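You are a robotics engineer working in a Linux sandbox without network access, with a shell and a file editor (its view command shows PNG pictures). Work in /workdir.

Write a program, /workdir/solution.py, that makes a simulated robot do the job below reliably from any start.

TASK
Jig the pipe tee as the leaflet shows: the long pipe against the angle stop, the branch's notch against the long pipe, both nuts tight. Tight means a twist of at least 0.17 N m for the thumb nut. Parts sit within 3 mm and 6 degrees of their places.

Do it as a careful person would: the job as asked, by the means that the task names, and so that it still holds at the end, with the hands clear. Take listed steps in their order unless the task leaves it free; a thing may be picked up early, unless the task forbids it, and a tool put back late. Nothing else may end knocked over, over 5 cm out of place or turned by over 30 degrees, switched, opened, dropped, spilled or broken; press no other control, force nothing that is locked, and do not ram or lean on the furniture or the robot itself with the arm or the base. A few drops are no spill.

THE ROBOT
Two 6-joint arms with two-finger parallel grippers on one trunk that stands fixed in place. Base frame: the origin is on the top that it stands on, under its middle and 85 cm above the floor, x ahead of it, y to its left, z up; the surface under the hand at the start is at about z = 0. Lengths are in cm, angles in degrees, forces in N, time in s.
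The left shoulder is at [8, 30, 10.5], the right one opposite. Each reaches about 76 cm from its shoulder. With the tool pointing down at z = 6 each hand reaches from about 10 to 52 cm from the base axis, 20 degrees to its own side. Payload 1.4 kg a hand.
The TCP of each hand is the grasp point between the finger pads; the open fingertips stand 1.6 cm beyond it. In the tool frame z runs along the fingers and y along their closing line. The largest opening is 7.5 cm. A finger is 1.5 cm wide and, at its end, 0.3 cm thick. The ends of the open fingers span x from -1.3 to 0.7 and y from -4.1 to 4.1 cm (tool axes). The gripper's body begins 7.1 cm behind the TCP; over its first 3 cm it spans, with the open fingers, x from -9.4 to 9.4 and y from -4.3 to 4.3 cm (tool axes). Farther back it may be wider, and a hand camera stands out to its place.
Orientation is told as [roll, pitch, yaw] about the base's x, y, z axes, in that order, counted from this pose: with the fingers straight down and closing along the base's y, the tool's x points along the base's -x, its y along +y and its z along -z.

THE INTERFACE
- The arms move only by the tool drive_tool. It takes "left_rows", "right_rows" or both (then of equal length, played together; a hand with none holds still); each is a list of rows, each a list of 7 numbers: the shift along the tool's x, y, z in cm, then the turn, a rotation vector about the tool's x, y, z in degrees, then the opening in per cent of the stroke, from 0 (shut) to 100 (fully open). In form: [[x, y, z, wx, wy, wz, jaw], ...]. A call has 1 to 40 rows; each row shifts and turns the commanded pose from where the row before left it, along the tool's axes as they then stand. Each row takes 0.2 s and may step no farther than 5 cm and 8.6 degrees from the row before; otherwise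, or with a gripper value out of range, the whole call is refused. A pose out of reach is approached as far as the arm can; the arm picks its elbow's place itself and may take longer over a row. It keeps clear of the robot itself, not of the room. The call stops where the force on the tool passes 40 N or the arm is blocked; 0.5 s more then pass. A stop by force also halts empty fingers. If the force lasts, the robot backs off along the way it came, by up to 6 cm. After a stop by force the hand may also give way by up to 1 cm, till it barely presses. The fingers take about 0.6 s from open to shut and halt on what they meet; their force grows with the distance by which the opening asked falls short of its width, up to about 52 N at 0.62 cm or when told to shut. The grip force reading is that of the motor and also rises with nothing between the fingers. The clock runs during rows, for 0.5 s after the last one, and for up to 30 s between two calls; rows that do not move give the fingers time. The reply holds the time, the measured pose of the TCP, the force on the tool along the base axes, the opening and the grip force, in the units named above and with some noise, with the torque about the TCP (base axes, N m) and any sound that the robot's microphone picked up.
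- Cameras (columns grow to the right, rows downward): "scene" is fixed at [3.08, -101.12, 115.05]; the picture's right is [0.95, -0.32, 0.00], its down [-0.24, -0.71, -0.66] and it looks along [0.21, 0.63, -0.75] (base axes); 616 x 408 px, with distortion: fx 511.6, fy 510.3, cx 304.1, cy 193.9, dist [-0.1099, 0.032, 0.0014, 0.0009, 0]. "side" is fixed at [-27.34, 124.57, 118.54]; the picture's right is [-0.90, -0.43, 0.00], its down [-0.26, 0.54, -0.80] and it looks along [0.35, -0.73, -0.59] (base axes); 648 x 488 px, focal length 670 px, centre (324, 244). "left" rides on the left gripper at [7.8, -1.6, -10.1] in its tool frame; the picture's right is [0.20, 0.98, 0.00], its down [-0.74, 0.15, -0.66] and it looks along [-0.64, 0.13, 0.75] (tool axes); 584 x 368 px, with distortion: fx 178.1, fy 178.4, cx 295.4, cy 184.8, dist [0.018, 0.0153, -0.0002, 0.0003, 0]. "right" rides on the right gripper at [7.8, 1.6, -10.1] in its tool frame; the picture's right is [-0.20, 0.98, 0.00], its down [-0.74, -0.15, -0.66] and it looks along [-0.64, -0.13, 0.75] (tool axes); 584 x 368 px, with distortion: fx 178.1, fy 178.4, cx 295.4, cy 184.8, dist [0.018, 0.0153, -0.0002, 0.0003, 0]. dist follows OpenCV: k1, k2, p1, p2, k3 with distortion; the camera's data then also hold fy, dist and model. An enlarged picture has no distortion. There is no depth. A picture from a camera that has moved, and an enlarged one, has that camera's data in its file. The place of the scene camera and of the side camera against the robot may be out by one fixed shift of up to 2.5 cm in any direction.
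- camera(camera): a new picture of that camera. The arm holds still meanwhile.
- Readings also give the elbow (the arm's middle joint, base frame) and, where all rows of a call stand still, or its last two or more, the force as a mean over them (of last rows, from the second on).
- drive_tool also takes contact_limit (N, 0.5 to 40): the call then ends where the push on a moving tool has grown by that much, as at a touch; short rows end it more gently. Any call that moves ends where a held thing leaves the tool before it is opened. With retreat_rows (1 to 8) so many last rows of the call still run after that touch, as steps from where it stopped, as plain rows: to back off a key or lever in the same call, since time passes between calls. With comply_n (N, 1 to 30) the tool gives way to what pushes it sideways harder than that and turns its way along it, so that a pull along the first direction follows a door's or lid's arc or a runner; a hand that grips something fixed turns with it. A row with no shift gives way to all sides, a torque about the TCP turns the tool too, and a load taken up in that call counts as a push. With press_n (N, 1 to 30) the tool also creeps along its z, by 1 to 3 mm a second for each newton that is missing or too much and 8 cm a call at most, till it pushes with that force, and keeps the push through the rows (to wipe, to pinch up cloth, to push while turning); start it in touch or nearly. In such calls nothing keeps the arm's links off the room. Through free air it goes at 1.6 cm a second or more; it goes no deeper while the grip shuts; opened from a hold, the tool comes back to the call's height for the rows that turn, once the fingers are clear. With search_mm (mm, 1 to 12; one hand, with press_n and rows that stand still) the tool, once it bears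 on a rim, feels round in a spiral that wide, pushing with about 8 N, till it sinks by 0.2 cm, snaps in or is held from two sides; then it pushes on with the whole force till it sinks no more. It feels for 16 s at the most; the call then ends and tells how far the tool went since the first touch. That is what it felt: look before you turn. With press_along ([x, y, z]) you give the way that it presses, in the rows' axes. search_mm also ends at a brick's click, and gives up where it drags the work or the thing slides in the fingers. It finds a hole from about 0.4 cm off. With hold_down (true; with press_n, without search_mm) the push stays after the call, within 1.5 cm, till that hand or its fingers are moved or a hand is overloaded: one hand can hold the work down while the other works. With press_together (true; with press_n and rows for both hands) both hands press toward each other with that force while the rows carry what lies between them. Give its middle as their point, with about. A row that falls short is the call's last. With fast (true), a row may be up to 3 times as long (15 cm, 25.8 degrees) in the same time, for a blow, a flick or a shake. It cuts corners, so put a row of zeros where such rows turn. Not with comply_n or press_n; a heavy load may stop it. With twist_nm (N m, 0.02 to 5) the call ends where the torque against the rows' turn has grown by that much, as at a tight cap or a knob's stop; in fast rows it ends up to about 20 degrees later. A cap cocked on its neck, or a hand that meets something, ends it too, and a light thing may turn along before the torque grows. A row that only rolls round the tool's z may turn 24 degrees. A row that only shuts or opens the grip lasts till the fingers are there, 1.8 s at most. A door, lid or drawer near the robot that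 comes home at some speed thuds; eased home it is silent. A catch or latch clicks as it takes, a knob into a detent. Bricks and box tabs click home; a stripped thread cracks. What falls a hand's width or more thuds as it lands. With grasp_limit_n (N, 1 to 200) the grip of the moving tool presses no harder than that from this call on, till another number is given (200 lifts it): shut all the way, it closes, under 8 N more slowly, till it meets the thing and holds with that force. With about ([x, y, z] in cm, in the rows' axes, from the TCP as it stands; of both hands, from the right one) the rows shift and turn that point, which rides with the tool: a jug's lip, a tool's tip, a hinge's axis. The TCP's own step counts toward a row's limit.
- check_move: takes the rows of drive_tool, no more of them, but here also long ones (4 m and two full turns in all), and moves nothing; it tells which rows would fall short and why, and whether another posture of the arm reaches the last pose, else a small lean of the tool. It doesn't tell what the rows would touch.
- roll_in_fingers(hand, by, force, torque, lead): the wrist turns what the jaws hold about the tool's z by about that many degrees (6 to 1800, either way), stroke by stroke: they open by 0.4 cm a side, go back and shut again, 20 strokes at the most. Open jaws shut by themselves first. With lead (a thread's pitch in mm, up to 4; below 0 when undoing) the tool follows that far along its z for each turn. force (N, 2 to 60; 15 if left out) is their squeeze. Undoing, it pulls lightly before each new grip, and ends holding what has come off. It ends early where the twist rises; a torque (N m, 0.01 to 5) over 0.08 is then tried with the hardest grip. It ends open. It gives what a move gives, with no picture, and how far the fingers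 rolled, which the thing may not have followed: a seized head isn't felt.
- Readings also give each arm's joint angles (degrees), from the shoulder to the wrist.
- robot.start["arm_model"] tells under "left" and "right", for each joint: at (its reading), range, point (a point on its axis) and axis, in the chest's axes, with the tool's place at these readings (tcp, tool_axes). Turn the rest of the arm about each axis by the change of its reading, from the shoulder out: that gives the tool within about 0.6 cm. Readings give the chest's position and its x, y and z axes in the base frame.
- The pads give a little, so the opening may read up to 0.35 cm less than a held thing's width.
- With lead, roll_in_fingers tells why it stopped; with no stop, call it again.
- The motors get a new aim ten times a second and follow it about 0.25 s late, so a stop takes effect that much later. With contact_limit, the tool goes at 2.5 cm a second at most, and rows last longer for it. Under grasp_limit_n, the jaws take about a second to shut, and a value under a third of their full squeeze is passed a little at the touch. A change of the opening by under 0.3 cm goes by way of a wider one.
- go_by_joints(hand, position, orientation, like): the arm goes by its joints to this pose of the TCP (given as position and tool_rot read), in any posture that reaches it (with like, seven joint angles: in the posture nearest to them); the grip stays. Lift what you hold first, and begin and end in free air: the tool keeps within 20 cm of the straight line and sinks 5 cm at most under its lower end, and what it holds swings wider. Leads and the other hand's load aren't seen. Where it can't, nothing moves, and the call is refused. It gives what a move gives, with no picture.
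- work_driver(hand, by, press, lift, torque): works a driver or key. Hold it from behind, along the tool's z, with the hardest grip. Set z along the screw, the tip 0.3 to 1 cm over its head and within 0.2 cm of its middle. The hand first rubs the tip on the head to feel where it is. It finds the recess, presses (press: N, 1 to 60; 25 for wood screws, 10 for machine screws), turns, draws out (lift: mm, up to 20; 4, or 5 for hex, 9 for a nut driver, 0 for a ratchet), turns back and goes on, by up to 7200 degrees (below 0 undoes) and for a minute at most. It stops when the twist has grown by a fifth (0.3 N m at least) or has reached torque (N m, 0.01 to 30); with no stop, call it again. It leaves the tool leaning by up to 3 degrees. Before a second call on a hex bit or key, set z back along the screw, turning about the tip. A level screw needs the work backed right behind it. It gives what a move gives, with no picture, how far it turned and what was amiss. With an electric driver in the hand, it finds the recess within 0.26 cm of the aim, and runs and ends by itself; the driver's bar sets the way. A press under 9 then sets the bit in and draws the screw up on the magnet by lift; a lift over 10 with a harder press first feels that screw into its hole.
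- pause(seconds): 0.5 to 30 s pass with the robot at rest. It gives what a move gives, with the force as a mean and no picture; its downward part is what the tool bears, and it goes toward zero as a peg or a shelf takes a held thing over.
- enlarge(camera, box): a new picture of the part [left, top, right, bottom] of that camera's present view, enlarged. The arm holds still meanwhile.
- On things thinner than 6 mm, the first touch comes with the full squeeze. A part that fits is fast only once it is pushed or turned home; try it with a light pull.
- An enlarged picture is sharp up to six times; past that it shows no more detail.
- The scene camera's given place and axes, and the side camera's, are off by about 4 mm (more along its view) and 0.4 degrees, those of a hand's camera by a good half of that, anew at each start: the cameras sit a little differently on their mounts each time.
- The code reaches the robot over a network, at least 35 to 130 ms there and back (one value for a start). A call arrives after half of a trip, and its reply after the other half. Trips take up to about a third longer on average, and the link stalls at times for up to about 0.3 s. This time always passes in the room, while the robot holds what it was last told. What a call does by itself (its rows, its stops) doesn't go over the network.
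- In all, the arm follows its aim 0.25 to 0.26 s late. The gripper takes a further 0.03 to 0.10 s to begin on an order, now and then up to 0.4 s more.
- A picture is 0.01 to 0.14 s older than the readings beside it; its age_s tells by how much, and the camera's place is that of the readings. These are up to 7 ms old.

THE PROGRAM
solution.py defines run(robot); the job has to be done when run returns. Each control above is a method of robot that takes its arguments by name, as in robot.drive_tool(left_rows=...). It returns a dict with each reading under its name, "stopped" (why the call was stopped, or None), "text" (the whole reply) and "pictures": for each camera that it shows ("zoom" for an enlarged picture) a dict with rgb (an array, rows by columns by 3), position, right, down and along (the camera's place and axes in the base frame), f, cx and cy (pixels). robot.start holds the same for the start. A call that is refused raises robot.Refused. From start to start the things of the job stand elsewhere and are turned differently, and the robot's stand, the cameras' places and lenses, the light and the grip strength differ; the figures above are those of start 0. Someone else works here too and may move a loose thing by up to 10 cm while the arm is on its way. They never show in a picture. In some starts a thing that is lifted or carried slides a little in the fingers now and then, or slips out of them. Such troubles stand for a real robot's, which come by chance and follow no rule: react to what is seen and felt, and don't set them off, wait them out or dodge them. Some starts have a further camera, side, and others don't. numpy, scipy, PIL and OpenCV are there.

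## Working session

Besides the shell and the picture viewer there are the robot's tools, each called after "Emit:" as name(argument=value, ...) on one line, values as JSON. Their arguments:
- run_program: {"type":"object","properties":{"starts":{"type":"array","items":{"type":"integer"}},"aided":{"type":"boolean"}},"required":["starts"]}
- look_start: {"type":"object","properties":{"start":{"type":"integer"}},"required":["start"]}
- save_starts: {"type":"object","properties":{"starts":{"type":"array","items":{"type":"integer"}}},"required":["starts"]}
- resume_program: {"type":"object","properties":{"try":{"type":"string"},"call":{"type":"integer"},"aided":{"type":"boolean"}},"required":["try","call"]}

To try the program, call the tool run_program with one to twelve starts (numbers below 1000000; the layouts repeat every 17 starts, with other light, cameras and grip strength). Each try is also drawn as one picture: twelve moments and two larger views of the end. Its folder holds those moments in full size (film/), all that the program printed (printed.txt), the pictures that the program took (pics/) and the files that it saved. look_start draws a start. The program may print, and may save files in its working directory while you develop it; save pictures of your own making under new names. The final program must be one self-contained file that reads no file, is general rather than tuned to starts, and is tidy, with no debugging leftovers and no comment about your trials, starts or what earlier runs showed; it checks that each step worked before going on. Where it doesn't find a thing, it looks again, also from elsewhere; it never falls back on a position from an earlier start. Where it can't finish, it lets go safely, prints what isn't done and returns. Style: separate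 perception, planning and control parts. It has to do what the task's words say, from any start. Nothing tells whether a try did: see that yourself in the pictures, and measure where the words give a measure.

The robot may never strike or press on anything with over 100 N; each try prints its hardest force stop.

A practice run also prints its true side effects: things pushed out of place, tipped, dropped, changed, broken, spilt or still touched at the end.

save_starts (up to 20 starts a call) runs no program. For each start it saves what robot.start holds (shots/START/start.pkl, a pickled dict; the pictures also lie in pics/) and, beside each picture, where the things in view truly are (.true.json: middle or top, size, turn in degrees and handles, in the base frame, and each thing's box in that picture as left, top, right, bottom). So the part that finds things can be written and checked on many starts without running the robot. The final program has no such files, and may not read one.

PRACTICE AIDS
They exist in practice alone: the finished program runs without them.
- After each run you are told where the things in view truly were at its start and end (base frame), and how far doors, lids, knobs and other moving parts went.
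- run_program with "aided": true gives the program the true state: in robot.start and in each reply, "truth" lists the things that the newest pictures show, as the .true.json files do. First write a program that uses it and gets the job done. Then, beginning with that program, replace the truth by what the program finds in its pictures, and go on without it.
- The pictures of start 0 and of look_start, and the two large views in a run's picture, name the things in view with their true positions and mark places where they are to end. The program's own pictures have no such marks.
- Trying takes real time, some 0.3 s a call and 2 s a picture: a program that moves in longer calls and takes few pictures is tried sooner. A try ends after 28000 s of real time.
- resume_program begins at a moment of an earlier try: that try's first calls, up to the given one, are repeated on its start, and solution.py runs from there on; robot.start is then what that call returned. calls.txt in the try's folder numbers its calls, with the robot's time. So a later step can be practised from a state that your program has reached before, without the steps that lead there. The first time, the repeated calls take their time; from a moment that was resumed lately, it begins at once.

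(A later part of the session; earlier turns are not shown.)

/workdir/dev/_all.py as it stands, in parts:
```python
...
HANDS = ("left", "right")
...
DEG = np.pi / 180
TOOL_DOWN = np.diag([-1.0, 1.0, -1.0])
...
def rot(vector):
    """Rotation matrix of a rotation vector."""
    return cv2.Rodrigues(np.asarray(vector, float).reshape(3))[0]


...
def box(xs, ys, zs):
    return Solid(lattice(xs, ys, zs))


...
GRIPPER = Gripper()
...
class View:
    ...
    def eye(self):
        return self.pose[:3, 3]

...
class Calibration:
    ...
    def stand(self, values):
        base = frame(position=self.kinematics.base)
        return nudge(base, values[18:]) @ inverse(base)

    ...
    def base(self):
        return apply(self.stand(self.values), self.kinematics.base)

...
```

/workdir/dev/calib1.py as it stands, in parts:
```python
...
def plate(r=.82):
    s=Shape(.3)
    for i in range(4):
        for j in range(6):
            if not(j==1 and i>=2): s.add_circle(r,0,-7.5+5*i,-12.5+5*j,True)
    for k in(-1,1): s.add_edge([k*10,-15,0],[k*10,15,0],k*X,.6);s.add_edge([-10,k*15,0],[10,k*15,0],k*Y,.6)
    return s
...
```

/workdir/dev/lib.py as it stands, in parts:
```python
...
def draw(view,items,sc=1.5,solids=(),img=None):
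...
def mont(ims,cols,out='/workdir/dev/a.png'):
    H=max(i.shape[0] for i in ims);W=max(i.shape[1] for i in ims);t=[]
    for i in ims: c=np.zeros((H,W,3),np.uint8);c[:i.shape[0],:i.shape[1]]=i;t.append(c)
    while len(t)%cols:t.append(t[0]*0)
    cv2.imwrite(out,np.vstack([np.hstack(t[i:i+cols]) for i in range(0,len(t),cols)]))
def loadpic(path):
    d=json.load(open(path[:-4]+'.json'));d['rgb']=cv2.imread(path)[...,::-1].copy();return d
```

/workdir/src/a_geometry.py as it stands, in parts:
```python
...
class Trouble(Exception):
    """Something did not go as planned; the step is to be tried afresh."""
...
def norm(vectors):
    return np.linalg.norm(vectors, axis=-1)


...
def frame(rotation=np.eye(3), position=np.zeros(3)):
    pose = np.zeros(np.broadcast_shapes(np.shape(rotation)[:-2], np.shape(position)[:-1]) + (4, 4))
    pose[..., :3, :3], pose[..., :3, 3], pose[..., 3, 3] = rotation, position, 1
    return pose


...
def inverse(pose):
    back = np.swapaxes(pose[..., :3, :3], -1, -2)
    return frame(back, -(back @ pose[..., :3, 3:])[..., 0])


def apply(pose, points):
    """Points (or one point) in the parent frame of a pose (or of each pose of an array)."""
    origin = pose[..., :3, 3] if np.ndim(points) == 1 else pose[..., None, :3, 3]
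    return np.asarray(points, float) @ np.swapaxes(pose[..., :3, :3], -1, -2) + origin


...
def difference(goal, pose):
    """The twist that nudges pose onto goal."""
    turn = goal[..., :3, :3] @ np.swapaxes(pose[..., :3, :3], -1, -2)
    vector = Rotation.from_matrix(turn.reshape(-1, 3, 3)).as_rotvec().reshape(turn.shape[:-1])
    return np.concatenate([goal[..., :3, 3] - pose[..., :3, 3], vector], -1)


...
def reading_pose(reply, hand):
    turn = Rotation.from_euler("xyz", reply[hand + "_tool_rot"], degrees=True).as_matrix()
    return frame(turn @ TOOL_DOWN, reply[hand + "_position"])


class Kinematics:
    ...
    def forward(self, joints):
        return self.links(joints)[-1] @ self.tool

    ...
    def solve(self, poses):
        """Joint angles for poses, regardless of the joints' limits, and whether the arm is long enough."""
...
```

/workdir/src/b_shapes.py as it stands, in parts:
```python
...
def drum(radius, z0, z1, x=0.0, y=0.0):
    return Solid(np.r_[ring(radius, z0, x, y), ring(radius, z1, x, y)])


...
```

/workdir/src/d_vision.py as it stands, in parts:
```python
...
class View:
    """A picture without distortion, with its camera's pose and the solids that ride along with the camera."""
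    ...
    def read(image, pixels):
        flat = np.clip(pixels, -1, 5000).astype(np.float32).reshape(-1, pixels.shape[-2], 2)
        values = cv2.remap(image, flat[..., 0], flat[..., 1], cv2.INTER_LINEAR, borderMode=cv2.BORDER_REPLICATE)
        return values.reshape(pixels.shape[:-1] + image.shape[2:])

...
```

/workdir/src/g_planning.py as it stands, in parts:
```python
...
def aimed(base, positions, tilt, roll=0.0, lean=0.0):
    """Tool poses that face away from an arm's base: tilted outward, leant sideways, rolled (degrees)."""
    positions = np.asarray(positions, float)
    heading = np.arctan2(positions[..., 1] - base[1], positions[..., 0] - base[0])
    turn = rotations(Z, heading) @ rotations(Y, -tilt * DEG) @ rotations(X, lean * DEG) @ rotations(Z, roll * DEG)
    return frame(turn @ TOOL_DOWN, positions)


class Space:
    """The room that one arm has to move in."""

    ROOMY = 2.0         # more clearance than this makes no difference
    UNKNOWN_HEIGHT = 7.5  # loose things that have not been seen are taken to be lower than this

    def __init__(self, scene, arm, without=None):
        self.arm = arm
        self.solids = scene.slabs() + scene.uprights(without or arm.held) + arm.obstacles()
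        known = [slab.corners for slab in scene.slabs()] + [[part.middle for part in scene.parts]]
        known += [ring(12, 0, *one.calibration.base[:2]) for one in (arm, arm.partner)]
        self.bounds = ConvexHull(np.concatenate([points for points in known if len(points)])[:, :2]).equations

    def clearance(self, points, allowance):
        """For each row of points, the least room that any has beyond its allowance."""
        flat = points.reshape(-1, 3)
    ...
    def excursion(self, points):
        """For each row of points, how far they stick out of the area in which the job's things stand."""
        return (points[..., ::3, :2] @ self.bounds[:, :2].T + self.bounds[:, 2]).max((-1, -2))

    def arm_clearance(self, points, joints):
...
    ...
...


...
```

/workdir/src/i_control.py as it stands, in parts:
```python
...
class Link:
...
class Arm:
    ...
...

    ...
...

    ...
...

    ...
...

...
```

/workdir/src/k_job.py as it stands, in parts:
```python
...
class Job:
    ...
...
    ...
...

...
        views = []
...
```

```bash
        """For each row of points, the room to the arm's own upper arm."""
        kinematics = self.arm.kinematics
        link = self.arm.calibration.stand(self.arm.calibration.values) @ kinematics.links(joints)[1]
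        local = apply(inverse(link), np.zeros(3))[..., None, :] + points[..., ::3, :] @ link[..., :3, :3]
        shoulder, upper = kinematics.points[1], kinematics.points[2] - kinematics.points[1]
        along = np.clip((local - shoulder) @ upper / (upper @ upper), 0, 1)
        return norm(local - shoulder - along[..., None] * upper).min(-1) - 5.5

    def room(self, tools, joints):
        """The clearance of the hand as it is, with what it holds, at each of the poses; and its lowest point."""
        points, allowance = self.arm.outline()
        points = apply(tools, points)
        return np.minimum(self.clearance(points, allowance), self.arm_clearance(points, joints)), points[..., 2].min(-1)


def raised(arm, tool, height):
    """Joint angles for the tool raised by a height, tilted outward as little as the wrist needs for that."""
    outward = unit((tool[:3, 3] - arm.calibration.base) * [1, 1, 0])
    top = moved(tool, height * Z)
    joints, margins = arm.solve(swung(top, top[:3, 3], rotations(np.cross(outward, Z), np.arange(0, 60, 2.5) * DEG)))
    return joints[np.argmax(np.minimum(margins, 3))]


def plan_path(space, goal):
    """A row of tool poses from where the arm is to the goal that keeps clear of things, or the best that there is."""
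    arm = space.arm
    end, margin = arm.solve(goal)
    if margin < 0:
        raise Trouble("a pose is out of reach")
    best = (-np.inf, None)
    for lifts in sorted(itertools.product((0, 3, 6, 10, 15), repeat=2), key=sum):
        corners = [arm.joints, *(raised(arm, *pair) for pair in zip((arm.tool, goal), lifts) if pair[1]), end]
        legs = [np.linspace(a, b, 40, endpoint=False) for a, b in zip(corners, corners[1:])]
        joints = paced(arm, np.r_[np.concatenate(legs), [end]])
        tools = arm.forward(joints)
        room, lowest = space.room(tools, joints)
        away = [tools[:, :3, 3] - tools[i, :3, 3] for i in (0, -1)]
        needed = np.min([room[i] - 0.15 + 0.2 * norm(offset) for i, offset in zip((0, -1), away)], 0)
        floor = np.min([lowest[i] - 1.0 + 0.8 * norm(offset[:, :2]) for i, offset in zip((0, -1), away)], 0)
        spare = min((room - np.minimum(needed, 1.6)).min(), (lowest - np.minimum(floor, space.UNKNOWN_HEIGHT)).min())
        if spare > best[0]:
            best = (spare, tools)
        if spare >= 0:
            break
    if best[0] < -1.0:
        raise Trouble("no free path")
    return best[1]


def paced(arm, joints):
    """Postures along a dense path, one for each row of a move: within a row's limits, and slow at both ends."""
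    tools = arm.forward(joints)
    distance, angle = gap(tools[1:], tools[:-1])
    rows = np.r_[0, np.cumsum(np.maximum(distance / 3.0, angle / 7.8) + 1e-6)]
    count = int(np.ceil(rows[-1])) + 2
    speeds = np.minimum(np.minimum(np.arange(count), np.arange(count)[::-1]) * 0.35 + 0.35, 1)
    marks = np.r_[0, np.cumsum(speeds)] * rows[-1] / speeds.sum()
    return np.stack([np.interp(marks, rows, column) for column in joints.T], -1)


def plan_views(space, targets, count, seed=0, heights=(13, 20), taken=()):
    """Tool poses from which the hand's camera sees the target points well and from different sides."""
    arm, random = space.arm, np.random.default_rng(seed)
    size = 2500
    positions = targets.mean(0) + random.uniform(-24, 24, (size, 3))
    positions[:, 2] = random.uniform(*heights, size)
    tools = aimed(arm.calibration.base, positions, *random.uniform((-10, -100, -22), (35, 100, 22), (size, 3)).T)
    joints, margins = arm.solve(tools)
    tools, joints = tools[margins > 5], joints[margins > 5]
    cameras = tools @ arm.mount
    local = apply(inverse(cameras), targets)
    pixels = local[..., :2] / np.maximum(local[..., 2:], 0.05) * arm.view.focal + arm.view.centre
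    height = cameras[:, None, 2, 3] - targets[:, 2]
    quality = arm.view.read(cv2.erode(arm.view.free(), np.ones((25, 25))), pixels) * (local[..., 2] > 2)
    quality = quality * np.sqrt(np.maximum(height, 0)) / norm(local) ** 1.5
    keep = np.argsort(-quality.sum(1))[:400]
    fits = (space.room(tools[keep], joints[keep])[0] > 1.5) & (space.excursion(apply(tools[keep], GRIPPER.shut)) < 6)
    tools, joints, cameras, quality = (array[keep[fits]] for array in (tools, joints, cameras, quality))
    if not len(tools):
        return []
    need, chosen = np.ones_like(quality), []
    for eye in taken:
        need *= 1 - 0.8 * np.exp(-(norm(cameras[:, None, :3, 3] - eye) / 10) ** 2)
    for _ in range(count):
        best = np.argmax((quality * need).sum(1))
        chosen.append(best)
        apart = (norm(cameras[:, :3, 3] - cameras[best, :3, 3]) / 16) ** 2 + (norm(joints - joints[best]) / 2.0) ** 2
        need *= 1 - ramp(quality[best], 0, 0.7 * quality.max()) * (0.35 + 0.65 * np.exp(-apart))[:, None]
    order, at = [], arm.joints
    while chosen:
        order.append(min(chosen, key=lambda i: np.abs(joints[i] - at).max()))
        chosen.remove(order[-1])
        at = joints[order[-1]]
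    return list(tools[order])
E
cat > src/i_control.py <<'E'


# ============================================================================
# Control
# ============================================================================

class Link:
    """The robot's controls, with the latest readings."""

    def __init__(self, robot):
        self.robot, self.readings = robot, dict(robot.start)
        self.cameras = {name: picture for name, picture in robot.start["pictures"].items()}

    def call(self, control, **arguments):
        try:
            reply = getattr(self.robot, control)(**arguments)
        except self.robot.Refused as refusal:
            raise Trouble(f"{control} was refused: {refusal}") from None
        self.readings.update(reply)
        return reply

    def picture(self, camera, pose=None, points=None):
        """A new picture; with points, enlarged to the part that shows them from the camera's pose."""
        first = self.cameras[camera]
        size = np.array(first["rgb"].shape[1::-1])
        if points is not None:
            local = apply(inverse(told_pose(first) if pose is None else pose), points)
            local[:, 2] = np.maximum(local[:, 2], 0.3 * norm(local[:, :2]) + 0.1)
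            distortion = np.array(first.get("dist", np.zeros(5)), float)
            pixels = cv2.projectPoints(local, np.zeros(3), np.zeros(3), camera_matrix(first), distortion)[0][:, 0]
            low, high = np.clip(pixels.min(0), 0, size), np.clip(pixels.max(0), 0, size)
            extent = size * np.clip(((high - low) / size).max(), 0.17, 1)
            if extent[0] < 0.85 * size[0]:
                corner = np.clip((low + high - extent) / 2, 0, size - extent)
                box_ = [int(value) for value in np.r_[corner, corner + extent]]
                return self.call("enlarge", camera=camera, box=box_)["pictures"]["zoom"]
        return self.call("camera", camera=camera)["pictures"][camera]


class Arm:
    """One arm with its hand and camera. Poses are true poses in the world frame."""

    def __init__(self, link, hand):
        start = link.readings
        self.link, self.hand = link, hand
        self.kinematics = Kinematics(start["arm_model"][hand], np.array(start["chest position"]))
        self.calibration = Calibration(self.kinematics)
        self.mount = inverse(reading_pose(start, hand)) @ told_pose(link.cameras[hand])
        self.view = View(link.cameras[hand], self.mount, GRIPPER.solids(GRIPPER.STROKE))
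        self.jaw = GRIPPER.STROKE  # the opening that is asked for
        self.partner = None
        self.held = self.hold = None  # the part in the fingers, and its pose in the tool's frame

    def reading(self, name):
        return np.array(self.link.readings[f"{self.hand}_{name}"])

    @property
    def load(self):
        return self.held.kind.mass if self.held else 0.0

    @property
    def joints(self):
        return self.kinematics.solve(reading_pose(self.link.readings, self.hand))[0]

    @property
    def tool(self):
        return self.forward(self.joints)

    @property
    def camera(self):
        return self.tool @ self.calibration.camera_seat @ self.mount

    def forward(self, joints):
        return self.calibration.tool(joints, self.load)

    def solve(self, tools):
        return self.calibration.joints(tools, self.load)

    def outline(self):
        """Points of the hand and of what it holds in the tool's frame, and the clearance that each needs."""
        if not self.held:
            return GRIPPER.points(self.jaw), GRIPPER.allowance
        skin = apply(self.hold, self.held.kind.shape.skin)
        return np.r_[GRIPPER.points(self.reading("opening")), skin], np.r_[GRIPPER.allowance, np.zeros(len(skin))]

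    def obstacles(self):
        """The robot's own solids that this hand has to keep clear of."""
        other = self.partner
        pillars = [drum(4.5, 0, 13, *arm.calibration.base[:2]) for arm in (self, other)]
        pillars.append(drum(6, 0, 40, *(self.calibration.base + other.calibration.base)[:2] / 2 - [7, 0]))
        return pillars + [Solid(apply(other.tool, GRIPPER.points(GRIPPER.STROKE)[::7]))]

    def drive(self, tools, **options):
        """Move through the poses, one row each; tells why the move was stopped, if it was."""
        readings = self.kinematics.forward(np.r_[[self.joints], self.solve(np.asarray(tools))[0]])
        steps = difference(inverse(readings[:-1]) @ readings[1:], np.eye(4)) / [1, 1, 1, DEG, DEG, DEG]
        rows = np.c_[steps, np.full(len(steps), 100 * self.jaw / GRIPPER.STROKE)].tolist()
        for first in range(0, len(rows), 40):
            stopped = self.link.call("drive_tool", **{self.hand + "_rows": rows[first:first + 40]}, **options)["stopped"]
            if stopped:
                return stopped
        return None

    def line(self, goal, stride=1.5, **options):
        """Move straight to the goal, by at most stride a row."""
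        start = self.tool
        twist = difference(goal, start)
        count = int(np.ceil(max(norm(twist[:3]) / stride, norm(twist[3:]) / (7 * DEG), 1e-3)))
        return self.drive([nudge(start, twist * (i + 1) / count) for i in range(count)], **options)

    def travel(self, scene, goal):
        """Go to the goal through free air."""
        self.calibration.local = np.eye(4)
        for _ in range(2):
            stopped = self.drive(plan_path(Space(scene, self), goal)[1:])
            distance, angle = gap(self.tool, goal)
            if distance < 2 and angle < 5:
                return
        raise Trouble(f"the {self.hand} hand did not get to its goal ({stopped})")

    def open(self, opening):
        self.jaw = float(np.clip(opening, 0, GRIPPER.STROKE))
        self.link.call("drive_tool", **{self.hand + "_rows": [[0] * 6 + [100 * self.jaw / GRIPPER.STROKE]]})

    def look(self, points=None):
        picture = self.link.picture(self.hand, self.camera, points)
        return View(picture, self.camera, [solid.at(self.tool) for solid in GRIPPER.solids(self.reading("opening"))])

    def sight_plate(self, scene, view):
        """Improve the calibration by a picture of the plate; gives the view with its camera's pose put right."""
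        tool = self.tool @ self.calibration.camera_seat
        hiders = [solid for part in scene.parts if part is not self.held for solid in part.solids()]
        if self.held:
            hiders += [solid.at(self.tool @ self.hold) for solid in self.held.kind.shape.solids]
        known = len(self.calibration.sightings)
        fit = fit_plate(view, scene.plate, tool, hiders, afresh=known < 2)
        if fit.support < 0.65 and 2 <= known < 6:
            fit = fit_plate(view, scene.plate, tool, hiders, afresh=True)
        note("plate", self, view, fit)
        if fit.support < (0.6 if known < 6 else 0.45) or fit.count < (150 if known < 6 else 50):
            return None
        self.calibration.learn(self.joints, self.load, scene.plate @ inverse(fit.pose) @ tool, fit.information)
        return view.placed(self.camera)


def note(*arguments):
    pass
E
cat > src/k_job.py <<'E'


# ============================================================================
# The job
# ============================================================================

class Job:
    def __init__(self, robot):
        self.link = Link(robot)
        self.arms = [Arm(self.link, hand) for hand in HANDS]
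        self.arms[0].partner, self.arms[1].partner = self.arms[::-1]
        self.scene = Scene(shift(200, 0, PLATE_HEIGHT))

    def park(self, arm):
        side = np.sign(arm.kinematics.base[1])
        base = arm.calibration.base
        goal = aimed(base, base * [1, 1, 0] + [15, 5 * side, 18], 8)
        if gap(arm.tool, goal)[0] > 3:
            arm.travel(self.scene, goal)

    def find_fixture(self):
        for camera in ("scene", "side"):
            if camera in self.link.cameras:
                view = View(self.link.picture(camera))
                note("fixed", camera, view)
                plate = find_plate(view)
                if plate is not None:
                    self.scene = Scene(plate)
                    self.scene.boards = find_boards([view], (0, -90), (70, 100))
                    return
        raise Trouble("the fixture plate is not to be seen")

    def calibrate(self, arm):
        targets = apply(self.scene.plate, np.c_[HOLES, np.zeros(len(HOLES))])
        for seed in range(3):
            missing = 6 - len(arm.calibration.sightings)
            for tool in plan_views(Space(self.scene, arm), targets, missing, seed, (15, 20)):
                arm.travel(self.scene, tool)
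                arm.sight_plate(self.scene, arm.look(apply(self.scene.plate, lattice((-12, 12), (-17, 17), [0]))))

    def survey(self, arm, centre, count):
        targets = centre * [1, 1, 0] + lattice(np.arange(-15, 16, 5), np.arange(-17.5, 18, 5), [2.5])
        views = []
        for tool in plan_views(Space(self.scene, arm), targets, count):
            arm.travel(self.scene, tool)
            views.append(arm.look(targets))
        return views
E
python -c "
import sys; sys.path[:0]=['dev']
from lib import *
t=time.time()
for k in KINDS: print(k,len(k.grasps[0]),len(k.shape.skin),len(k.shape.core),round(time.time()-t,2))
print(len(GRIPPER.shut))
for s in range(17):
  for cam in ('scene','side'):
    v=View(loadpic(f'shots/{s}/pics/000_{cam}.png'));t=time.time();sc,P=guess_plate(v,(10,-70),(60,70),np.arange(0,360,4));b=find_boards([v],(0,-90),(70,100))
    print(s,cam,round(sc,1),P[:2,3],round(np.arctan2(P[1,0],P[0,0])/DEG),[x[:2,3].tolist() for x in b],round(time.time()-t,1))
"
```

```text
angle stop 306 166 150 0.1
locking pin 174 271 150 0.14
vee block 384 208 150 0.24
long pipe 74 414 150 0.27
branch pipe 2914 276 150 0.8
bridge clamp 340 150 150 0.86
thumb nut 96 168 150 0.87
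304
0 scene 11.3 [ 32.9 -13.2] 180 [[33.0, 23.0], [32.5, -43.0]] 1.3
0 side 8.2 [ 33.2 -10.2] 0 [[33.5, 20.0], [32.5, -43.0]] 1.6
1 scene 14.2 [32.6  7.2] 0 [[32.0, 40.0], [29.5, -27.5]] 1.4
1 side 7.7 [32.6  5.7] 0 [[29.0, -24.5], [32.0, 40.0]] 1.9
2 scene 6.5 [31.7 11.7] 180 [[30.0, 29.5]] 1.6
2 side 8.8 [38.   5.7] -92 [[31.5, 29.5]] 1.5
3 scene 9.3 [ 38.3 -12.9] 92 [[26.0, 22.0], [31.0, -42.0]] 1.4
3 side 5.6 [23.6 27. ] -20 [[29.0, 21.0], [30.5, -41.0]] 1.6
4 scene 8.0 [32.3 -9. ] 180 [[28.0, 24.0], [30.5, -44.0]] 1.6
4 side 14.6 [32.9  0.9] 180 [[29.5, 24.5], [32.0, -43.5]] 1.6
5 scene 18.8 [34.1 20.4] 0 [[31.5, 50.0], [34.5, -9.0]] 1.6
5 side 19.0 [33.2 21. ] 0 [[31.0, 51.0], [35.0, -8.5]] 1.6
6 scene 5.0 [ 29.3 -11.7] -4 [[34.0, 24.5], [26.0, -37.0]] 1.6
6 side 13.3 [34.4 -2.7] 0 [[33.5, 26.0], [26.5, -35.5]] 1.6
7 scene 19.3 [32.3 11.1] 0 [[32.5, -20.0], [27.5, 44.5]] 1.6
7 side 18.6 [33.5 12.9] 0 [[28.5, 45.0]] 1.4
8 scene 11.2 [32.3 -8.7] 0 [[32.0, 21.0], [33.0, -39.0]] 1.6
8 side 10.4 [32.  -7.5] 0 [[32.0, 22.5], [34.0, -38.0]] 1.4
9 scene 14.3 [32.3  2.7] 0 [[28.5, 31.0], [33.0, -31.0]] 1.6
9 side 17.4 [33.5  1.8] 0 [[29.5, 29.5], [33.5, -34.5]] 1.6
10 scene 15.5 [33.5 33.3] 180 [[31.5, 65.0], [25.0, -3.0]] 1.5
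10 side 18.5 [32.3 30.6] 0 [[32.0, 65.5], [28.0, 0.5]] 1.4
11 scene 7.0 [34.1 -8.1] 0 [[31.0, 22.5], [33.5, -40.0]] 1.4
11 side 14.2 [ 32.9 -10.2] 180 [[29.0, 22.5], [33.5, -39.0]] 1.3
12 scene 7.9 [ 38.3 -20.4] -88 [[27.0, 26.5], [29.0, -37.0]] 1.5
12 side 11.1 [28.4  0.6] -92 [[27.0, 22.0], [29.0, -39.0]] 1.6
13 scene 9.4 [33.8 -3. ] 92 [[34.0, 32.0], [33.0, -27.0]] 1.7
13 side 5.8 [28.7 12.9] -92 [[33.0, 34.0], [34.0, -28.5]] 1.9
14 scene 10.8 [32.  11.1] 0 [[32.0, 36.5]] 1.7
14 side 15.5 [32.3  6.6] 0 [[32.5, 36.0], [29.0, -28.0]] 2.0
15 scene 8.4 [32.9 -9. ] 180 [[28.0, 23.0], [33.0, -40.5]] 2.0
15 side 7.1 [32.3  4.2] 88 [[28.0, 22.0], [32.5, -41.0]] 1.6
16 scene 18.9 [33.8 42. ] 0 [[33.5, 72.0]] 1.3
16 side 16.4 [33.8 42.3] 180 [[24.5, 12.0], [25.5, 73.5]] 1.6
```

```bash
cd /workdir; python - <<'E'
import sys; sys.path[:0]=['dev']
from lib import *
ims=[]
for s,cam,y0 in ((5,'side',21),(5,'scene',21),(8,'side',-9),(9,'scene',1)):
    v=View(loadpic(f'shots/{s}/pics/000_{cam}.png'))
    ims.append(draw(v,[],1.4,[box((19,90),(y0+57,y0+80),(0,16)),box((19,19.1),(y0+57,y0+80),(0,16)),box((19,90),(y0+57,y0+57.1),(0,16))]))
mont(ims,2)
E
```

```text
(no output)
```

View /workdir/dev/a.png

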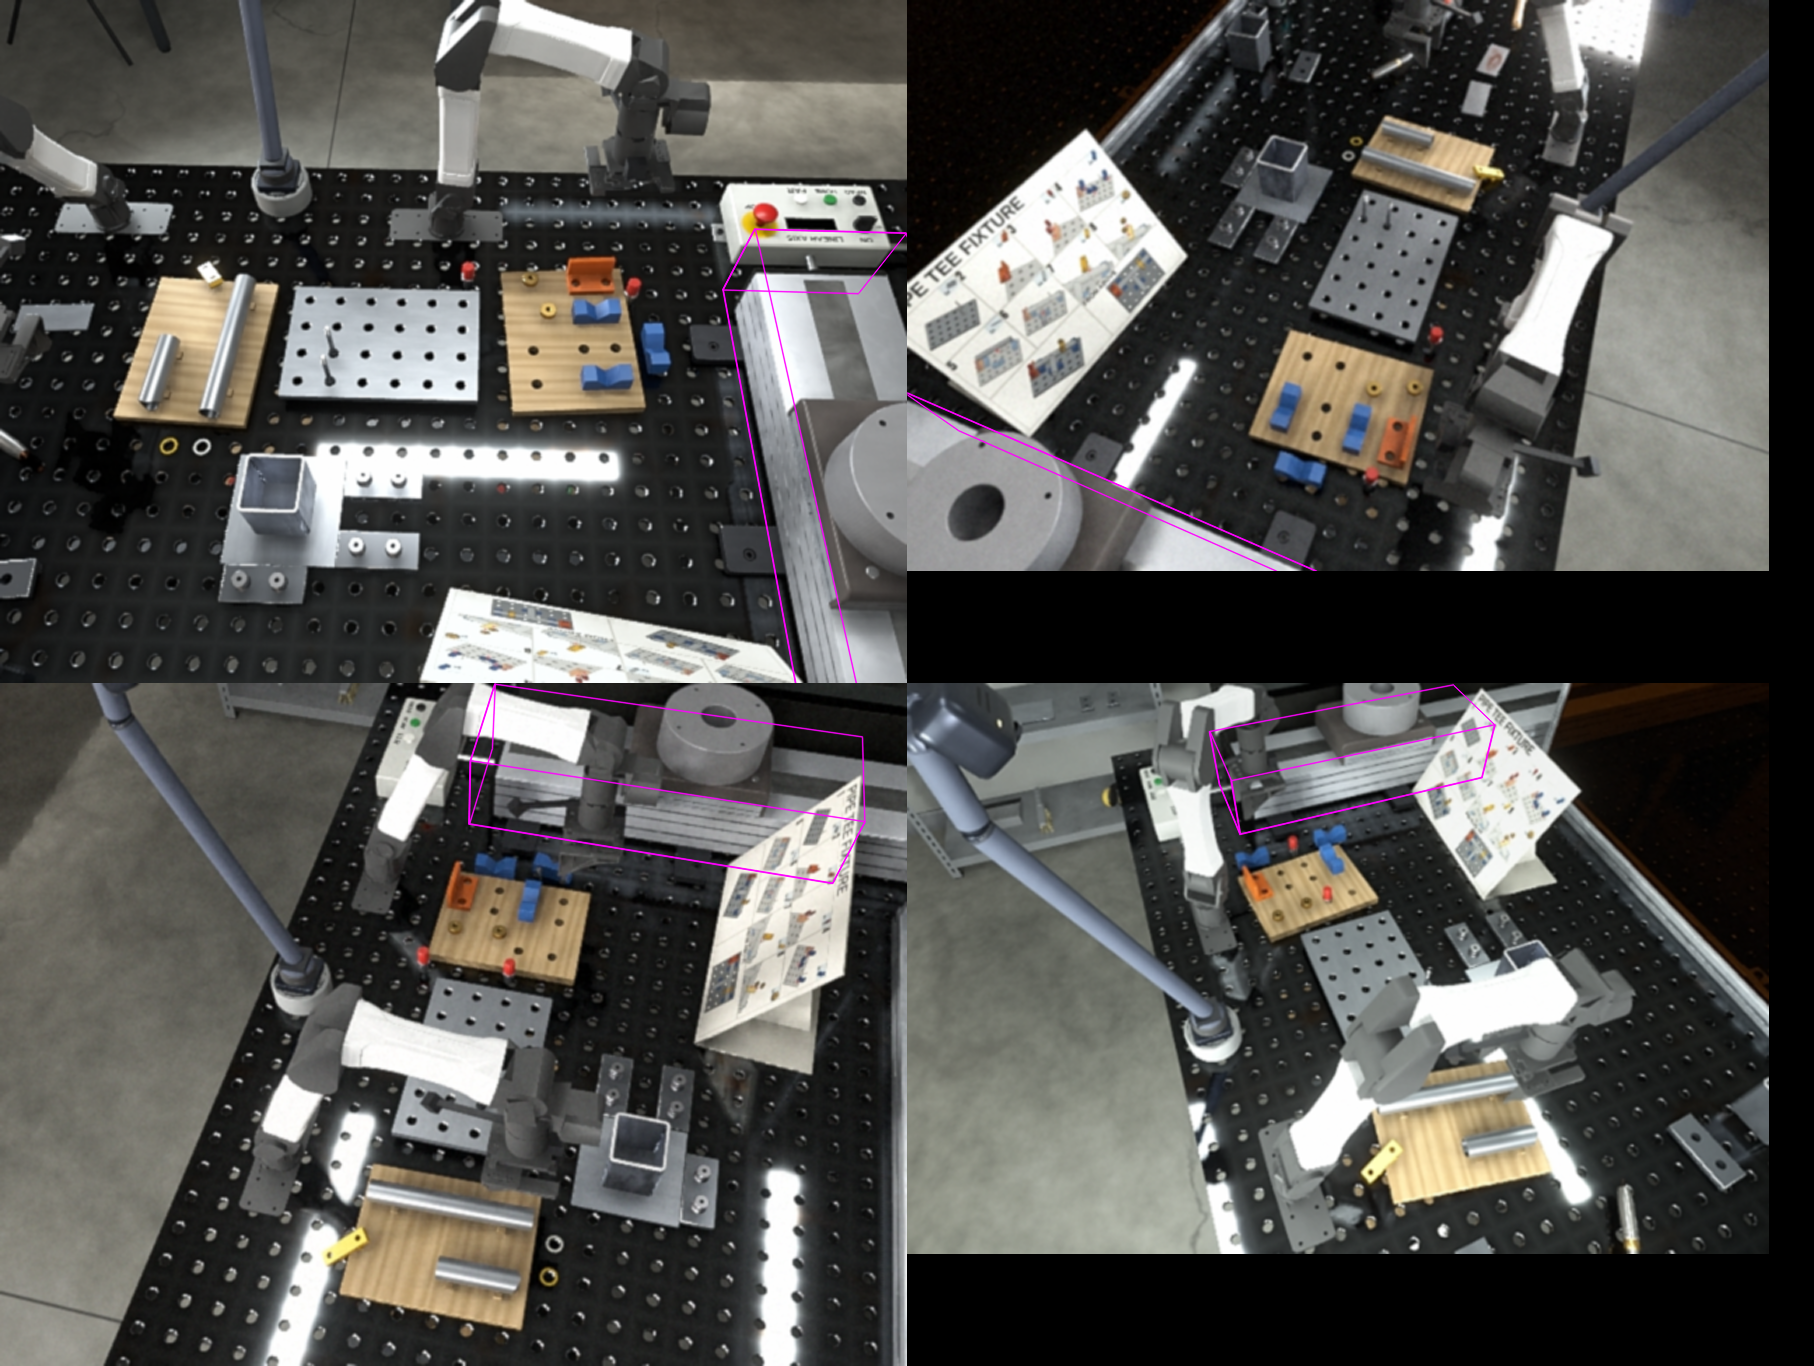

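```bash
cd /workdir; python - <<'E'
s=open('src/g_planning.py').read()
s=s.replace('''        """For each row of points, how far they stick out of the area in which the job's things stand."""
        return (points[..., ::3, :2] @ self.bounds[:, :2].T + self.bounds[:, 2]).max((-1, -2))
''','''        """For each row of points, how far the low ones stick out of the area in which the job's things stand."""
        beyond = (points[..., ::3, :2] @ self.bounds[:, :2].T + self.bounds[:, 2]).max(-1)
        return (beyond - 2 * np.maximum(points[..., ::3, 2] - self.FURNITURE_HEIGHT, 0)).max(-1)
''').replace('''    ROOMY = 2.0         # more clearance than this makes no difference
    UNKNOWN_HEIGHT = 7.5  # loose things that have not been seen are taken to be lower than this
''','''    ROOMY = 2.0              # more clearance than this makes no difference
    UNKNOWN_HEIGHT = 7.5     # loose things that have not been seen are taken to be lower than this
    FURNITURE_HEIGHT = 22.0  # and so is whatever stands close around the work area
    BORDER = 6.0             # how far the hand may stick out of the work area
''').replace('''        """The clearance of the hand as it is, with what it holds, at each of the poses; and its lowest point."""
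        points, allowance = self.arm.outline()
        points = apply(tools, points)
        return np.minimum(self.clearance(points, allowance), self.arm_clearance(points, joints)), points[..., 2].min(-1)
''','''        """For the hand as it is, with what it holds, at each pose: its clearance, lowest height and excursion."""
        points, allowance = self.arm.outline()
        points = apply(tools, points)
        clearance = np.minimum(self.clearance(points, allowance), self.arm_clearance(points, joints))
        return clearance, points[..., 2].min(-1), self.excursion(points)
''').replace("room, lowest = space.room(tools, joints)","room, lowest, excursion = space.room(tools, joints)").replace('''        spare = min((room - np.minimum(needed, 1.6)).min(), (lowest - np.minimum(floor, space.UNKNOWN_HEIGHT)).min())
''','''        spare = min((room - np.minimum(needed, 1.6)).min(), (lowest - np.minimum(floor, space.UNKNOWN_HEIGHT)).min(),
                    (max(space.BORDER, excursion[0], excursion[-1]) + 1 - excursion.max()) / 3)
''').replace('''    fits = (space.room(tools[keep], joints[keep])[0] > 1.5) & (space.excursion(apply(tools[keep], GRIPPER.shut)) < 6)
''','''    room, _, excursion = space.room(tools[keep], joints[keep])
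    fits = (room > 1.5) & (excursion < space.BORDER - 2)
''').replace('''def raised(arm''','''def tucked(arm, heading):
    """The tool's pose when the arm is drawn in, facing a heading."""
    return aimed(arm.calibration.base, arm.calibration.base * [1, 1, 0] + rot(heading * Z) @ [16, 0, 19], 8)


def raised(arm''')
open('src/g_planning.py','w').write(s)
s=open('src/i_control.py').read()
s=s.replace('''    def travel(self, scene, goal):
        """Go to the goal through free air."""
        self.calibration.local = np.eye(4)
''','''    def heading(self, tool):
        x, y, _ = tool[:3, 3] - self.calibration.base
        return np.arctan2(y, x)

    def park(self, scene):
        """Draw the arm in and turn it aside, out of the way of the other arm and of the cameras."""
        if not self.parked:
            self.travel(scene, tucked(self, self.heading(self.tool)))
            self.travel(scene, tucked(self, np.sign(self.kinematics.base[1]) * 80 * DEG))
            self.parked = True

    def visit(self, scene, goal):
        """Go to a pose in the work area, with the other arm out of the way."""
        self.partner.park(scene)
        if self.parked:
            self.parked = False
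            self.travel(scene, tucked(self, self.heading(goal)))
        self.travel(scene, goal)

    def travel(self, scene, goal):
        """Go to the goal through free air."""
        self.calibration.local = np.eye(4)
''').replace("        self.partner = None\n","        self.partner, self.parked = None, False\n")
open('src/i_control.py','w').write(s)
s=open('src/k_job.py').read()
a=s.index("    def park");b=s.index("    def find_fixture")
s=s[:a]+s[b:]
s=s.replace("arm.travel(","arm.visit(")
open('src/k_job.py','w').write(s)
E
cat > dev/hooks.py <<'E'
"""development wrapper: logs calls, saves views"""
import sys,time,pickle,traceback,importlib.util,glob
import numpy as np, cv2
cv2.setNumThreads(1)
np.set_printoptions(precision=2,suppress=True,linewidth=170)
def load():
    import types
    src=''.join(open(f).read() for f in sorted(glob.glob('/workdir/src/[a-z]_*.py')))
    m=types.ModuleType('_all');m.__file__='_src.py';open('_src.py','w').write(src);sys.modules['_all']=m;exec(compile(src,'_src.py','exec'),m.__dict__);return m
def pack(v):
    return dict(rgb=cv2.imencode('.png',v.raw)[1],focal=v.focal,centre=v.centre,pose=v.pose,riders=[s.corners for s in v.riders],valid=np.packbits(v.valid>.5),size=v.size)
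def install(S,robot):
    L=dict(notes=[],calls=[],f=open('log.txt','w'),t0=time.time(),n=0)
    def log(*a): print(f"[{L['n']} {L.get('t',0):.0f}s {time.time()-L['t0']:.0f}r]",*a,file=L['f'],flush=True)
    L['log']=log
    call0=S.Link.call
    def call(self,control,**k):
        r=call0(self,control,**k);L['n']+=1;L['t']=self.readings['time_s']
        if r.get('stopped'): log('   stopped:',control,r['stopped'][:230])
        L['calls'].append((control,k,{a:b for a,b in r.items() if a!='pictures'}))
        return r
    S.Link.call=call
    init0=S.View.__init__
    def init(self,picture,*a,**k):
        init0(self,picture,*a,**k);self.call=L['n']
    S.View.__init__=init
    def note(what,*a):
        if what=='plate':
            arm,view,fit=a;plate=L['job'].scene.plate;t=arm.tool;d=S.difference(plate@S.inverse(fit.pose)@t,t)
            log('plate',arm.hand,'sup %.2f n %d'%(fit.support,fit.count),d[:3],d[3:]/S.DEG)
            L['notes'].append(('plate',meta(view),fit.pose,fit.support))
        elif what=='part':
            label,kind,view,pose,fit=a;d=S.difference(fit.pose,pose)
            log(label,kind,'sup %.2f n %d'%(fit.support,fit.count),fit.pose[:3,3],'d',d[:3],d[3:]/S.DEG)
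            L['notes'].append(('part',meta(view),fit.pose,fit.support,kind.name,label,pose))
        elif what=='fixed': L['notes'].append(('fixed',meta(a[1])))
        else: log(what,*a)
    def meta(v): return dict(call=v.call,pose=v.pose,riders=[s.corners for s in v.riders])
    L['meta']=meta
    S.note=note
    return L
E
cat > solution.py <<'E'
import sys; sys.path[:0]=['/workdir/dev']
from hooks import *
def run(robot):
    S=load();L=install(S,robot);log=L['log'];out=dict(truth=robot.start.get('truth'),survey=[])
    try:
        job=L['job']=S.Job(robot)
        for a in job.arms: a.park(job.scene)
        job.find_fixture();sc=job.scene;log('plate',sc.plate[:3,3],sc.plate[:2,0],[b[:2,3] for b in sc.boards])
        y0=sc.plate[1,3]
        for a,side in zip(job.arms,(1,-1)):
            if side<0 and y0>26: a=job.arms[0]
            job.calibrate(a)
            c=sc.plate[:3,3]+[-2,side*31,0]
            vs=job.survey(a,c,4);out['survey'].append([L['meta'](v) for v in vs]);log('surveyed')
        out['cal']=[(a.calibration.values,a.calibration.sightings,a.kinematics) for a in job.arms];out['plate']=sc.plate;out['boards']=sc.boards
    except Exception: log(traceback.format_exc());print(traceback.format_exc()[-300:])
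    out['notes']=L['notes'];out['calls']=L['calls'];pickle.dump(out,open('out.pkl','wb'));print('real',time.time()-L['t0'],'cpu',time.process_time())
E
cat > dev/fake.py <<'E'
"""a kinematic stand-in for the robot, to catch plain bugs"""
import sys,os,pickle
sys.path[:0]=['/workdir/dev','/workdir']
from lib import *
class Fake:
    class Refused(Exception): pass
    def __init__(s,n):
        s.start=pickle.load(open(f'/workdir/shots/{n}/start.pkl','rb'));s.P={h:reading_pose(s.start,h) for h in HANDS};s.t=0;s.o={h:7.5 for h in HANDS}
    def drive_tool(s,**k):
        r={'stopped':None}
        for h in HANDS:
            for row in k.get(h+'_rows',[]):
                assert norm(row[:3])<=5 and norm(row[3:6])<=8.6,row
                s.P[h]=s.P[h]@frame(rot(np.array(row[3:6])*DEG),row[:3]);s.t+=.2;s.o[h]=row[6]*.075
            r[h+'_position']=s.P[h][:3,3].tolist();r[h+'_tool_rot']=Rotation.from_matrix(s.P[h][:3,:3]@TOOL_DOWN).as_euler('xyz',degrees=True).tolist();r[h+'_opening']=s.o[h]
        s.t+=.6;r['time_s']=s.t;return r
    def camera(s,camera): return {'pictures':{camera:s.start['pictures'][camera]},'stopped':None}
    def enlarge(s,camera,box): return {'pictures':{'zoom':s.start['pictures'][camera]},'stopped':None}
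if __name__=='__main__':
    os.makedirs('/tmp/fake',exist_ok=True);os.chdir('/tmp/fake');import solution;solution.run(Fake(int(sys.argv[1])));print(open('log.txt').read()[-2500:])
E
python dev/fake.py 5
```

```text
)
    ~~~~~~~~~~~^^^^^^^^^^^^^
  File "_src.py", line 1253, in travel
    stopped = self.drive(plan_path(Space(scene, self), goal)[1:])
                         ~~~~~~~~~^^^^^^^^^^^^^^^^^^^^^^^^^^
  File "_src.py", line 1070, in plan_path
    raise Trouble("no free path")
_all.Trouble: no free path

real 35.1977961063385 cpu 39.265615368
 [-7.87 -5.06 -0.28] [-8.8   5.32 -3.32]
[28 41s 14r] plate left sup 0.17 n 357 [7.57 2.77 0.44] [ 7.81  4.87 -3.3 ]
[30 46s 16r] plate left sup 0.14 n 464 [ 1.1  -6.36 -1.58] [-0.81 -1.85  8.51]
[32 49s 17r] plate left sup 0.14 n 452 [ 2.56 -3.93  0.48] [-3.32  5.21 -3.59]
[34 51s 18r] plate left sup 0.09 n 463 [-6.17 -6.68 -0.08] [-6.37  6.45 -5.47]
[36 55s 19r] plate left sup 0.14 n 412 [-6.1  -7.68 -1.64] [-5.6  -4.64  5.21]
[38 57s 19r] plate left sup 0.13 n 571 [-4.93 -0.94 -0.17] [-4.03 -0.15 -0.67]
[40 59s 20r] plate left sup 0.12 n 569 [-5.54 -4.48 -0.61] [-6.14 -3.58 -3.6 ]
[42 62s 21r] plate left sup 0.15 n 356 [ 6.88 -0.74  0.3 ] [ 8.7  -0.07 -1.55]
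[50 74s 21r] surveyed
[55 89s 22r] plate right sup 0.11 n 432 [ 4.69  7.43 -0.71] [ 2.85  9.33 -4.94]
[57 91s 23r] plate right sup 0.13 n 569 [-0.63 -1.01 -0.54] [-3.8  -2.29  0.64]
[59 93s 24r] plate right sup 0.14 n 412 [ 2.8   7.55 -0.93] [ 0.72  5.7  -5.83]
[61 97s 25r] plate right sup 0.12 n 456 [ 6.16  7.66 -0.82] [-4.93 -3.66 -3.47]
[63 99s 26r] plate right sup 0.14 n 363 [5.95 6.15 0.66] [ 6.21  4.28 -0.38]
[65 101s 27r] plate right sup 0.13 n 371 [6.79 6.19 0.14] [ 0.93 -6.02  6.86]
[67 102s 28r] plate right sup 0.12 n 440 [ 1.29 -0.9   0.32] [10.5  -7.21  6.08]
[69 104s 29r] plate right sup 0.11 n 444 [ 0.72  6.74 -0.06] [ 7.38 -3.52 -1.24]
[71 107s 29r] plate right sup 0.10 n 476 [ 8.73 -2.84 -0.12] [-4.   -3.73  3.83]
[73 109s 30r] plate right sup 0.11 n 492 [-4.98 -2.69  0.96] [-7.02 10.5   2.57]
[75 111s 31r] plate right sup 0.15 n 445 [-6.62  5.71  1.11] [3.9  1.85 5.68]
[77 114s 32r] plate right sup 0.11 n 532 [-3.39 -6.49 -0.2 ] [1.38 5.85 8.83]
[79 115s 33r] plate right sup 0.12 n 468 [-5.15 -0.6   0.16] [-9.6   7.67 -7.92]
[81 118s 34r] plate right sup 0.10 n 499 [ 0.88 -2.85 -0.45] [ 5.12 -5.47  7.64]
[83 120s 35r] plate right sup 0.13 n 500 [ 1.42 -4.49  2.14] [-1.07 -4.01  4.51]
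[83 120s 35r] Traceback (most recent call last):
  File "/workdir/solution.py", line 12, in run
    job.calibrate(a)
    ~~~~~~~~~~~~~^^^
  File "_src.py", line 1316, in calibrate
    arm.visit(self.scene, tool)
    ~~~~~~~~~^^^^^^^^^^^^^^^^^^
  File "_src.py", line 1247, in visit
    self.travel(scene, goal)
    ~~~~~~~~~~~^^^^^^^^^^^^^
  File "_src.py", line 1253, in travel
    stopped = self.drive(plan_path(Space(scene, self), goal)[1:])
                         ~~~~~~~~~^^^^^^^^^^^^^^^^^^^^^^^^^^
  File "_src.py", line 1070, in plan_path
    raise Trouble("no free path")
_all.Trouble: no free path
```

```bash
cd /workdir; python - <<'E'
s=open('src/g_planning.py').read()
s=s.replace('''        if spare > best[0]:
            best = (spare, tools)
''','''        if spare < 0 and sum(lifts) in (0, 30):  # DEV
            note("path", lifts, arm.tool[:3, 3], goal[:3, 3], room.round(1)[::2], lowest.round(0)[::2], excursion.round(0)[::2]) if sum(lifts) else None  # DEV
        if spare > best[0]:
            best = (spare, tools)
''')
open('src/g_planning.py','w').write(s)
E
python dev/fake.py 5 >/dev/null; grep -A1 path /tmp/fake/log.txt | cut -c1-400 | head -20
```

```text
[83 120s 38r] path (15, 15) [18.05  9.73 15.14] [14.83  1.39 17.98] [ 2.   2.   2.   1.7 -1.5 -2.2 -3.  -0.7  2.   2.   2.   2.   1.9  2.   1.9] [12. 15. 21. 26. 27. 27. 27. 28. 29. 29. 30. 31. 28. 22. 17.] [-11. -11. -22. -32. -32. -32. -33. -34. -34. -33. -34. -34. -29. -17. -15.]
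[83 120s 38r] Traceback (most recent call last):
--
    stopped = self.drive(plan_path(Space(scene, self), goal)[1:])
                         ~~~~~~~~~^^^^^^^^^^^^^^^^^^^^^^^^^^
  File "_src.py", line 1072, in plan_path
    raise Trouble("no free path")
_all.Trouble: no free path
```

```bash
cd /workdir; python - <<'E'
s=open('src/i_control.py').read()
s=s.replace('''        pillars.append(drum(6, 0, 40, *(self.calibration.base + other.calibration.base)[:2] / 2 - [7, 0]))
''','''        trunk = apply(self.calibration.stand(self.calibration.values), np.zeros(3))[:2]
        pillars += [drum(5.5, 0, 10, *trunk), drum(2.5, 10, 45, *trunk)]
''')
open('src/i_control.py','w').write(s)
E
python dev/fake.py 5 | tail -3; python dev/fake.py 10 | tail -3; python dev/fake.py 8 | tail -3
```

```text
[89 129s 42r] plate right sup 0.12 n 438 [ 3.16  3.99 -1.02] [11.12 -3.51  9.1 ]
[97 140s 42r] surveyed

[86 121s 44r] plate left sup 0.18 n 248 [ 6.02 -6.36  0.  ] [ 1.44 -7.96 -1.74]
[94 135s 45r] surveyed

_all.Trouble: no free path
```

```bash
cd /workdir; grep -B2 -A6 path /tmp/fake/log.txt | cut -c1-400 | head -20
```

```text
[10 21s 4r] plate left sup 0.12 n 417 [8.17 0.2  0.24] [ 8.1  -1.21 -0.76]
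[12 24s 5r] plate left sup 0.12 n 557 [-3.01  5.36 -0.13] [-9.64 -8.24 -5.24]
[12 24s 6r] path (15, 15) [23.95 -6.65 16.62] [11.46 13.65 18.87] [ 2.   2.   2.   2.   2.   2.   1.4 -1.2 -0.3  2.   2.   2.   2.   2.   2. ] [14. 17. 23. 28. 28. 28. 27. 27. 27. 27. 28. 30. 24. 18. 15.] [-14. -16. -20. -32. -36. -30. -25. -23. -24. -25. -22. -21. -10.  -5.  -5.]
[12 24s 6r] Traceback (most recent call last):
  File "/workdir/solution.py", line 12, in run
    job.calibrate(a)
    ~~~~~~~~~~~~~^^^
  File "_src.py", line 1319, in calibrate
    arm.visit(self.scene, tool)
--
    ~~~~~~~~~~~^^^^^^^^^^^^^
  File "_src.py", line 1256, in travel
    stopped = self.drive(plan_path(Space(scene, self), goal)[1:])
                         ~~~~~~~~~^^^^^^^^^^^^^^^^^^^^^^^^^^
  File "_src.py", line 1072, in plan_path
    raise Trouble("no free path")
_all.Trouble: no free path
```

```bash
cd /workdir; python - <<'E'
s=open('src/g_planning.py').read()
a=s.index("def plan_path");b=s.index("def paced")
s=s[:a]+'''def detours(arm, goal):
    """Lists of postures to go by on the way to a goal, the shortest ways first."""
    heights = (0, 3, 6, 10, 15)
    ups = [{height: [raised(arm, tool, height)] if height else [] for height in heights} for tool in (arm.tool, goal)]
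    for first, last in sorted(itertools.product(heights, repeat=2), key=sum):
        yield ups[0][first] + ups[1][last]
    random = np.random.default_rng(0)
    for first, last in random.choice(heights[1:], (80, 2)):
        middle = (ups[0][first][0] + ups[1][last][0]) / 2 + random.normal(0, (15, 12, 12, 12, 8, 50)) * DEG
        if arm.kinematics.margin(middle) > 3:
            yield ups[0][first] + [middle] + ups[1][last]


def plan_path(space, goal):
    """A row of tool poses from where the arm is to the goal that keeps clear of things, or the best that there is."""
    arm = space.arm
    end, margin = arm.solve(goal)
    if margin < 0:
        raise Trouble("a pose is out of reach")
    best = (-np.inf, None)
    for detour in detours(arm, goal):
        corners = [arm.joints, *detour, end]
        legs = [np.linspace(a, b, 40, endpoint=False) for a, b in zip(corners, corners[1:])]
        joints = paced(arm, np.r_[np.concatenate(legs), [end]])
        tools = arm.forward(joints)
        room, lowest, excursion = space.room(tools, joints)
        away = [tools[:, :3, 3] - tools[i, :3, 3] for i in (0, -1)]
        needed = np.min([room[i] - 0.15 + 0.2 * norm(offset) for i, offset in zip((0, -1), away)], 0)
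        floor = np.min([lowest[i] - 1.0 + 0.8 * norm(offset[:, :2]) for i, offset in zip((0, -1), away)], 0)
        spare = min((room - np.minimum(needed, 1.6)).min(), (lowest - np.minimum(floor, space.UNKNOWN_HEIGHT)).min(),
                    (max(space.BORDER, excursion[0], excursion[-1]) + 1 - excursion.max()) / 3)
        if spare > best[0]:
            best = (spare, tools)
        if spare >= 0:
            break
    if best[0] < 0:  # DEV
        note("path", best[0], arm.tool[:3, 3], goal[:3, 3])  # DEV
    if best[0] < -1.0:
        raise Trouble("no free path")
    return best[1]


'''+s[b:]
open('src/g_planning.py','w').write(s)
E
python dev/fake.py 8 | tail -3; grep path /tmp/fake/log.txt
```

```text
[89 142s 45r] plate right sup 0.14 n 440 [-2.49  4.94 -0.76] [-6.78  7.28  1.9 ]
[97 151s 45r] surveyed
```

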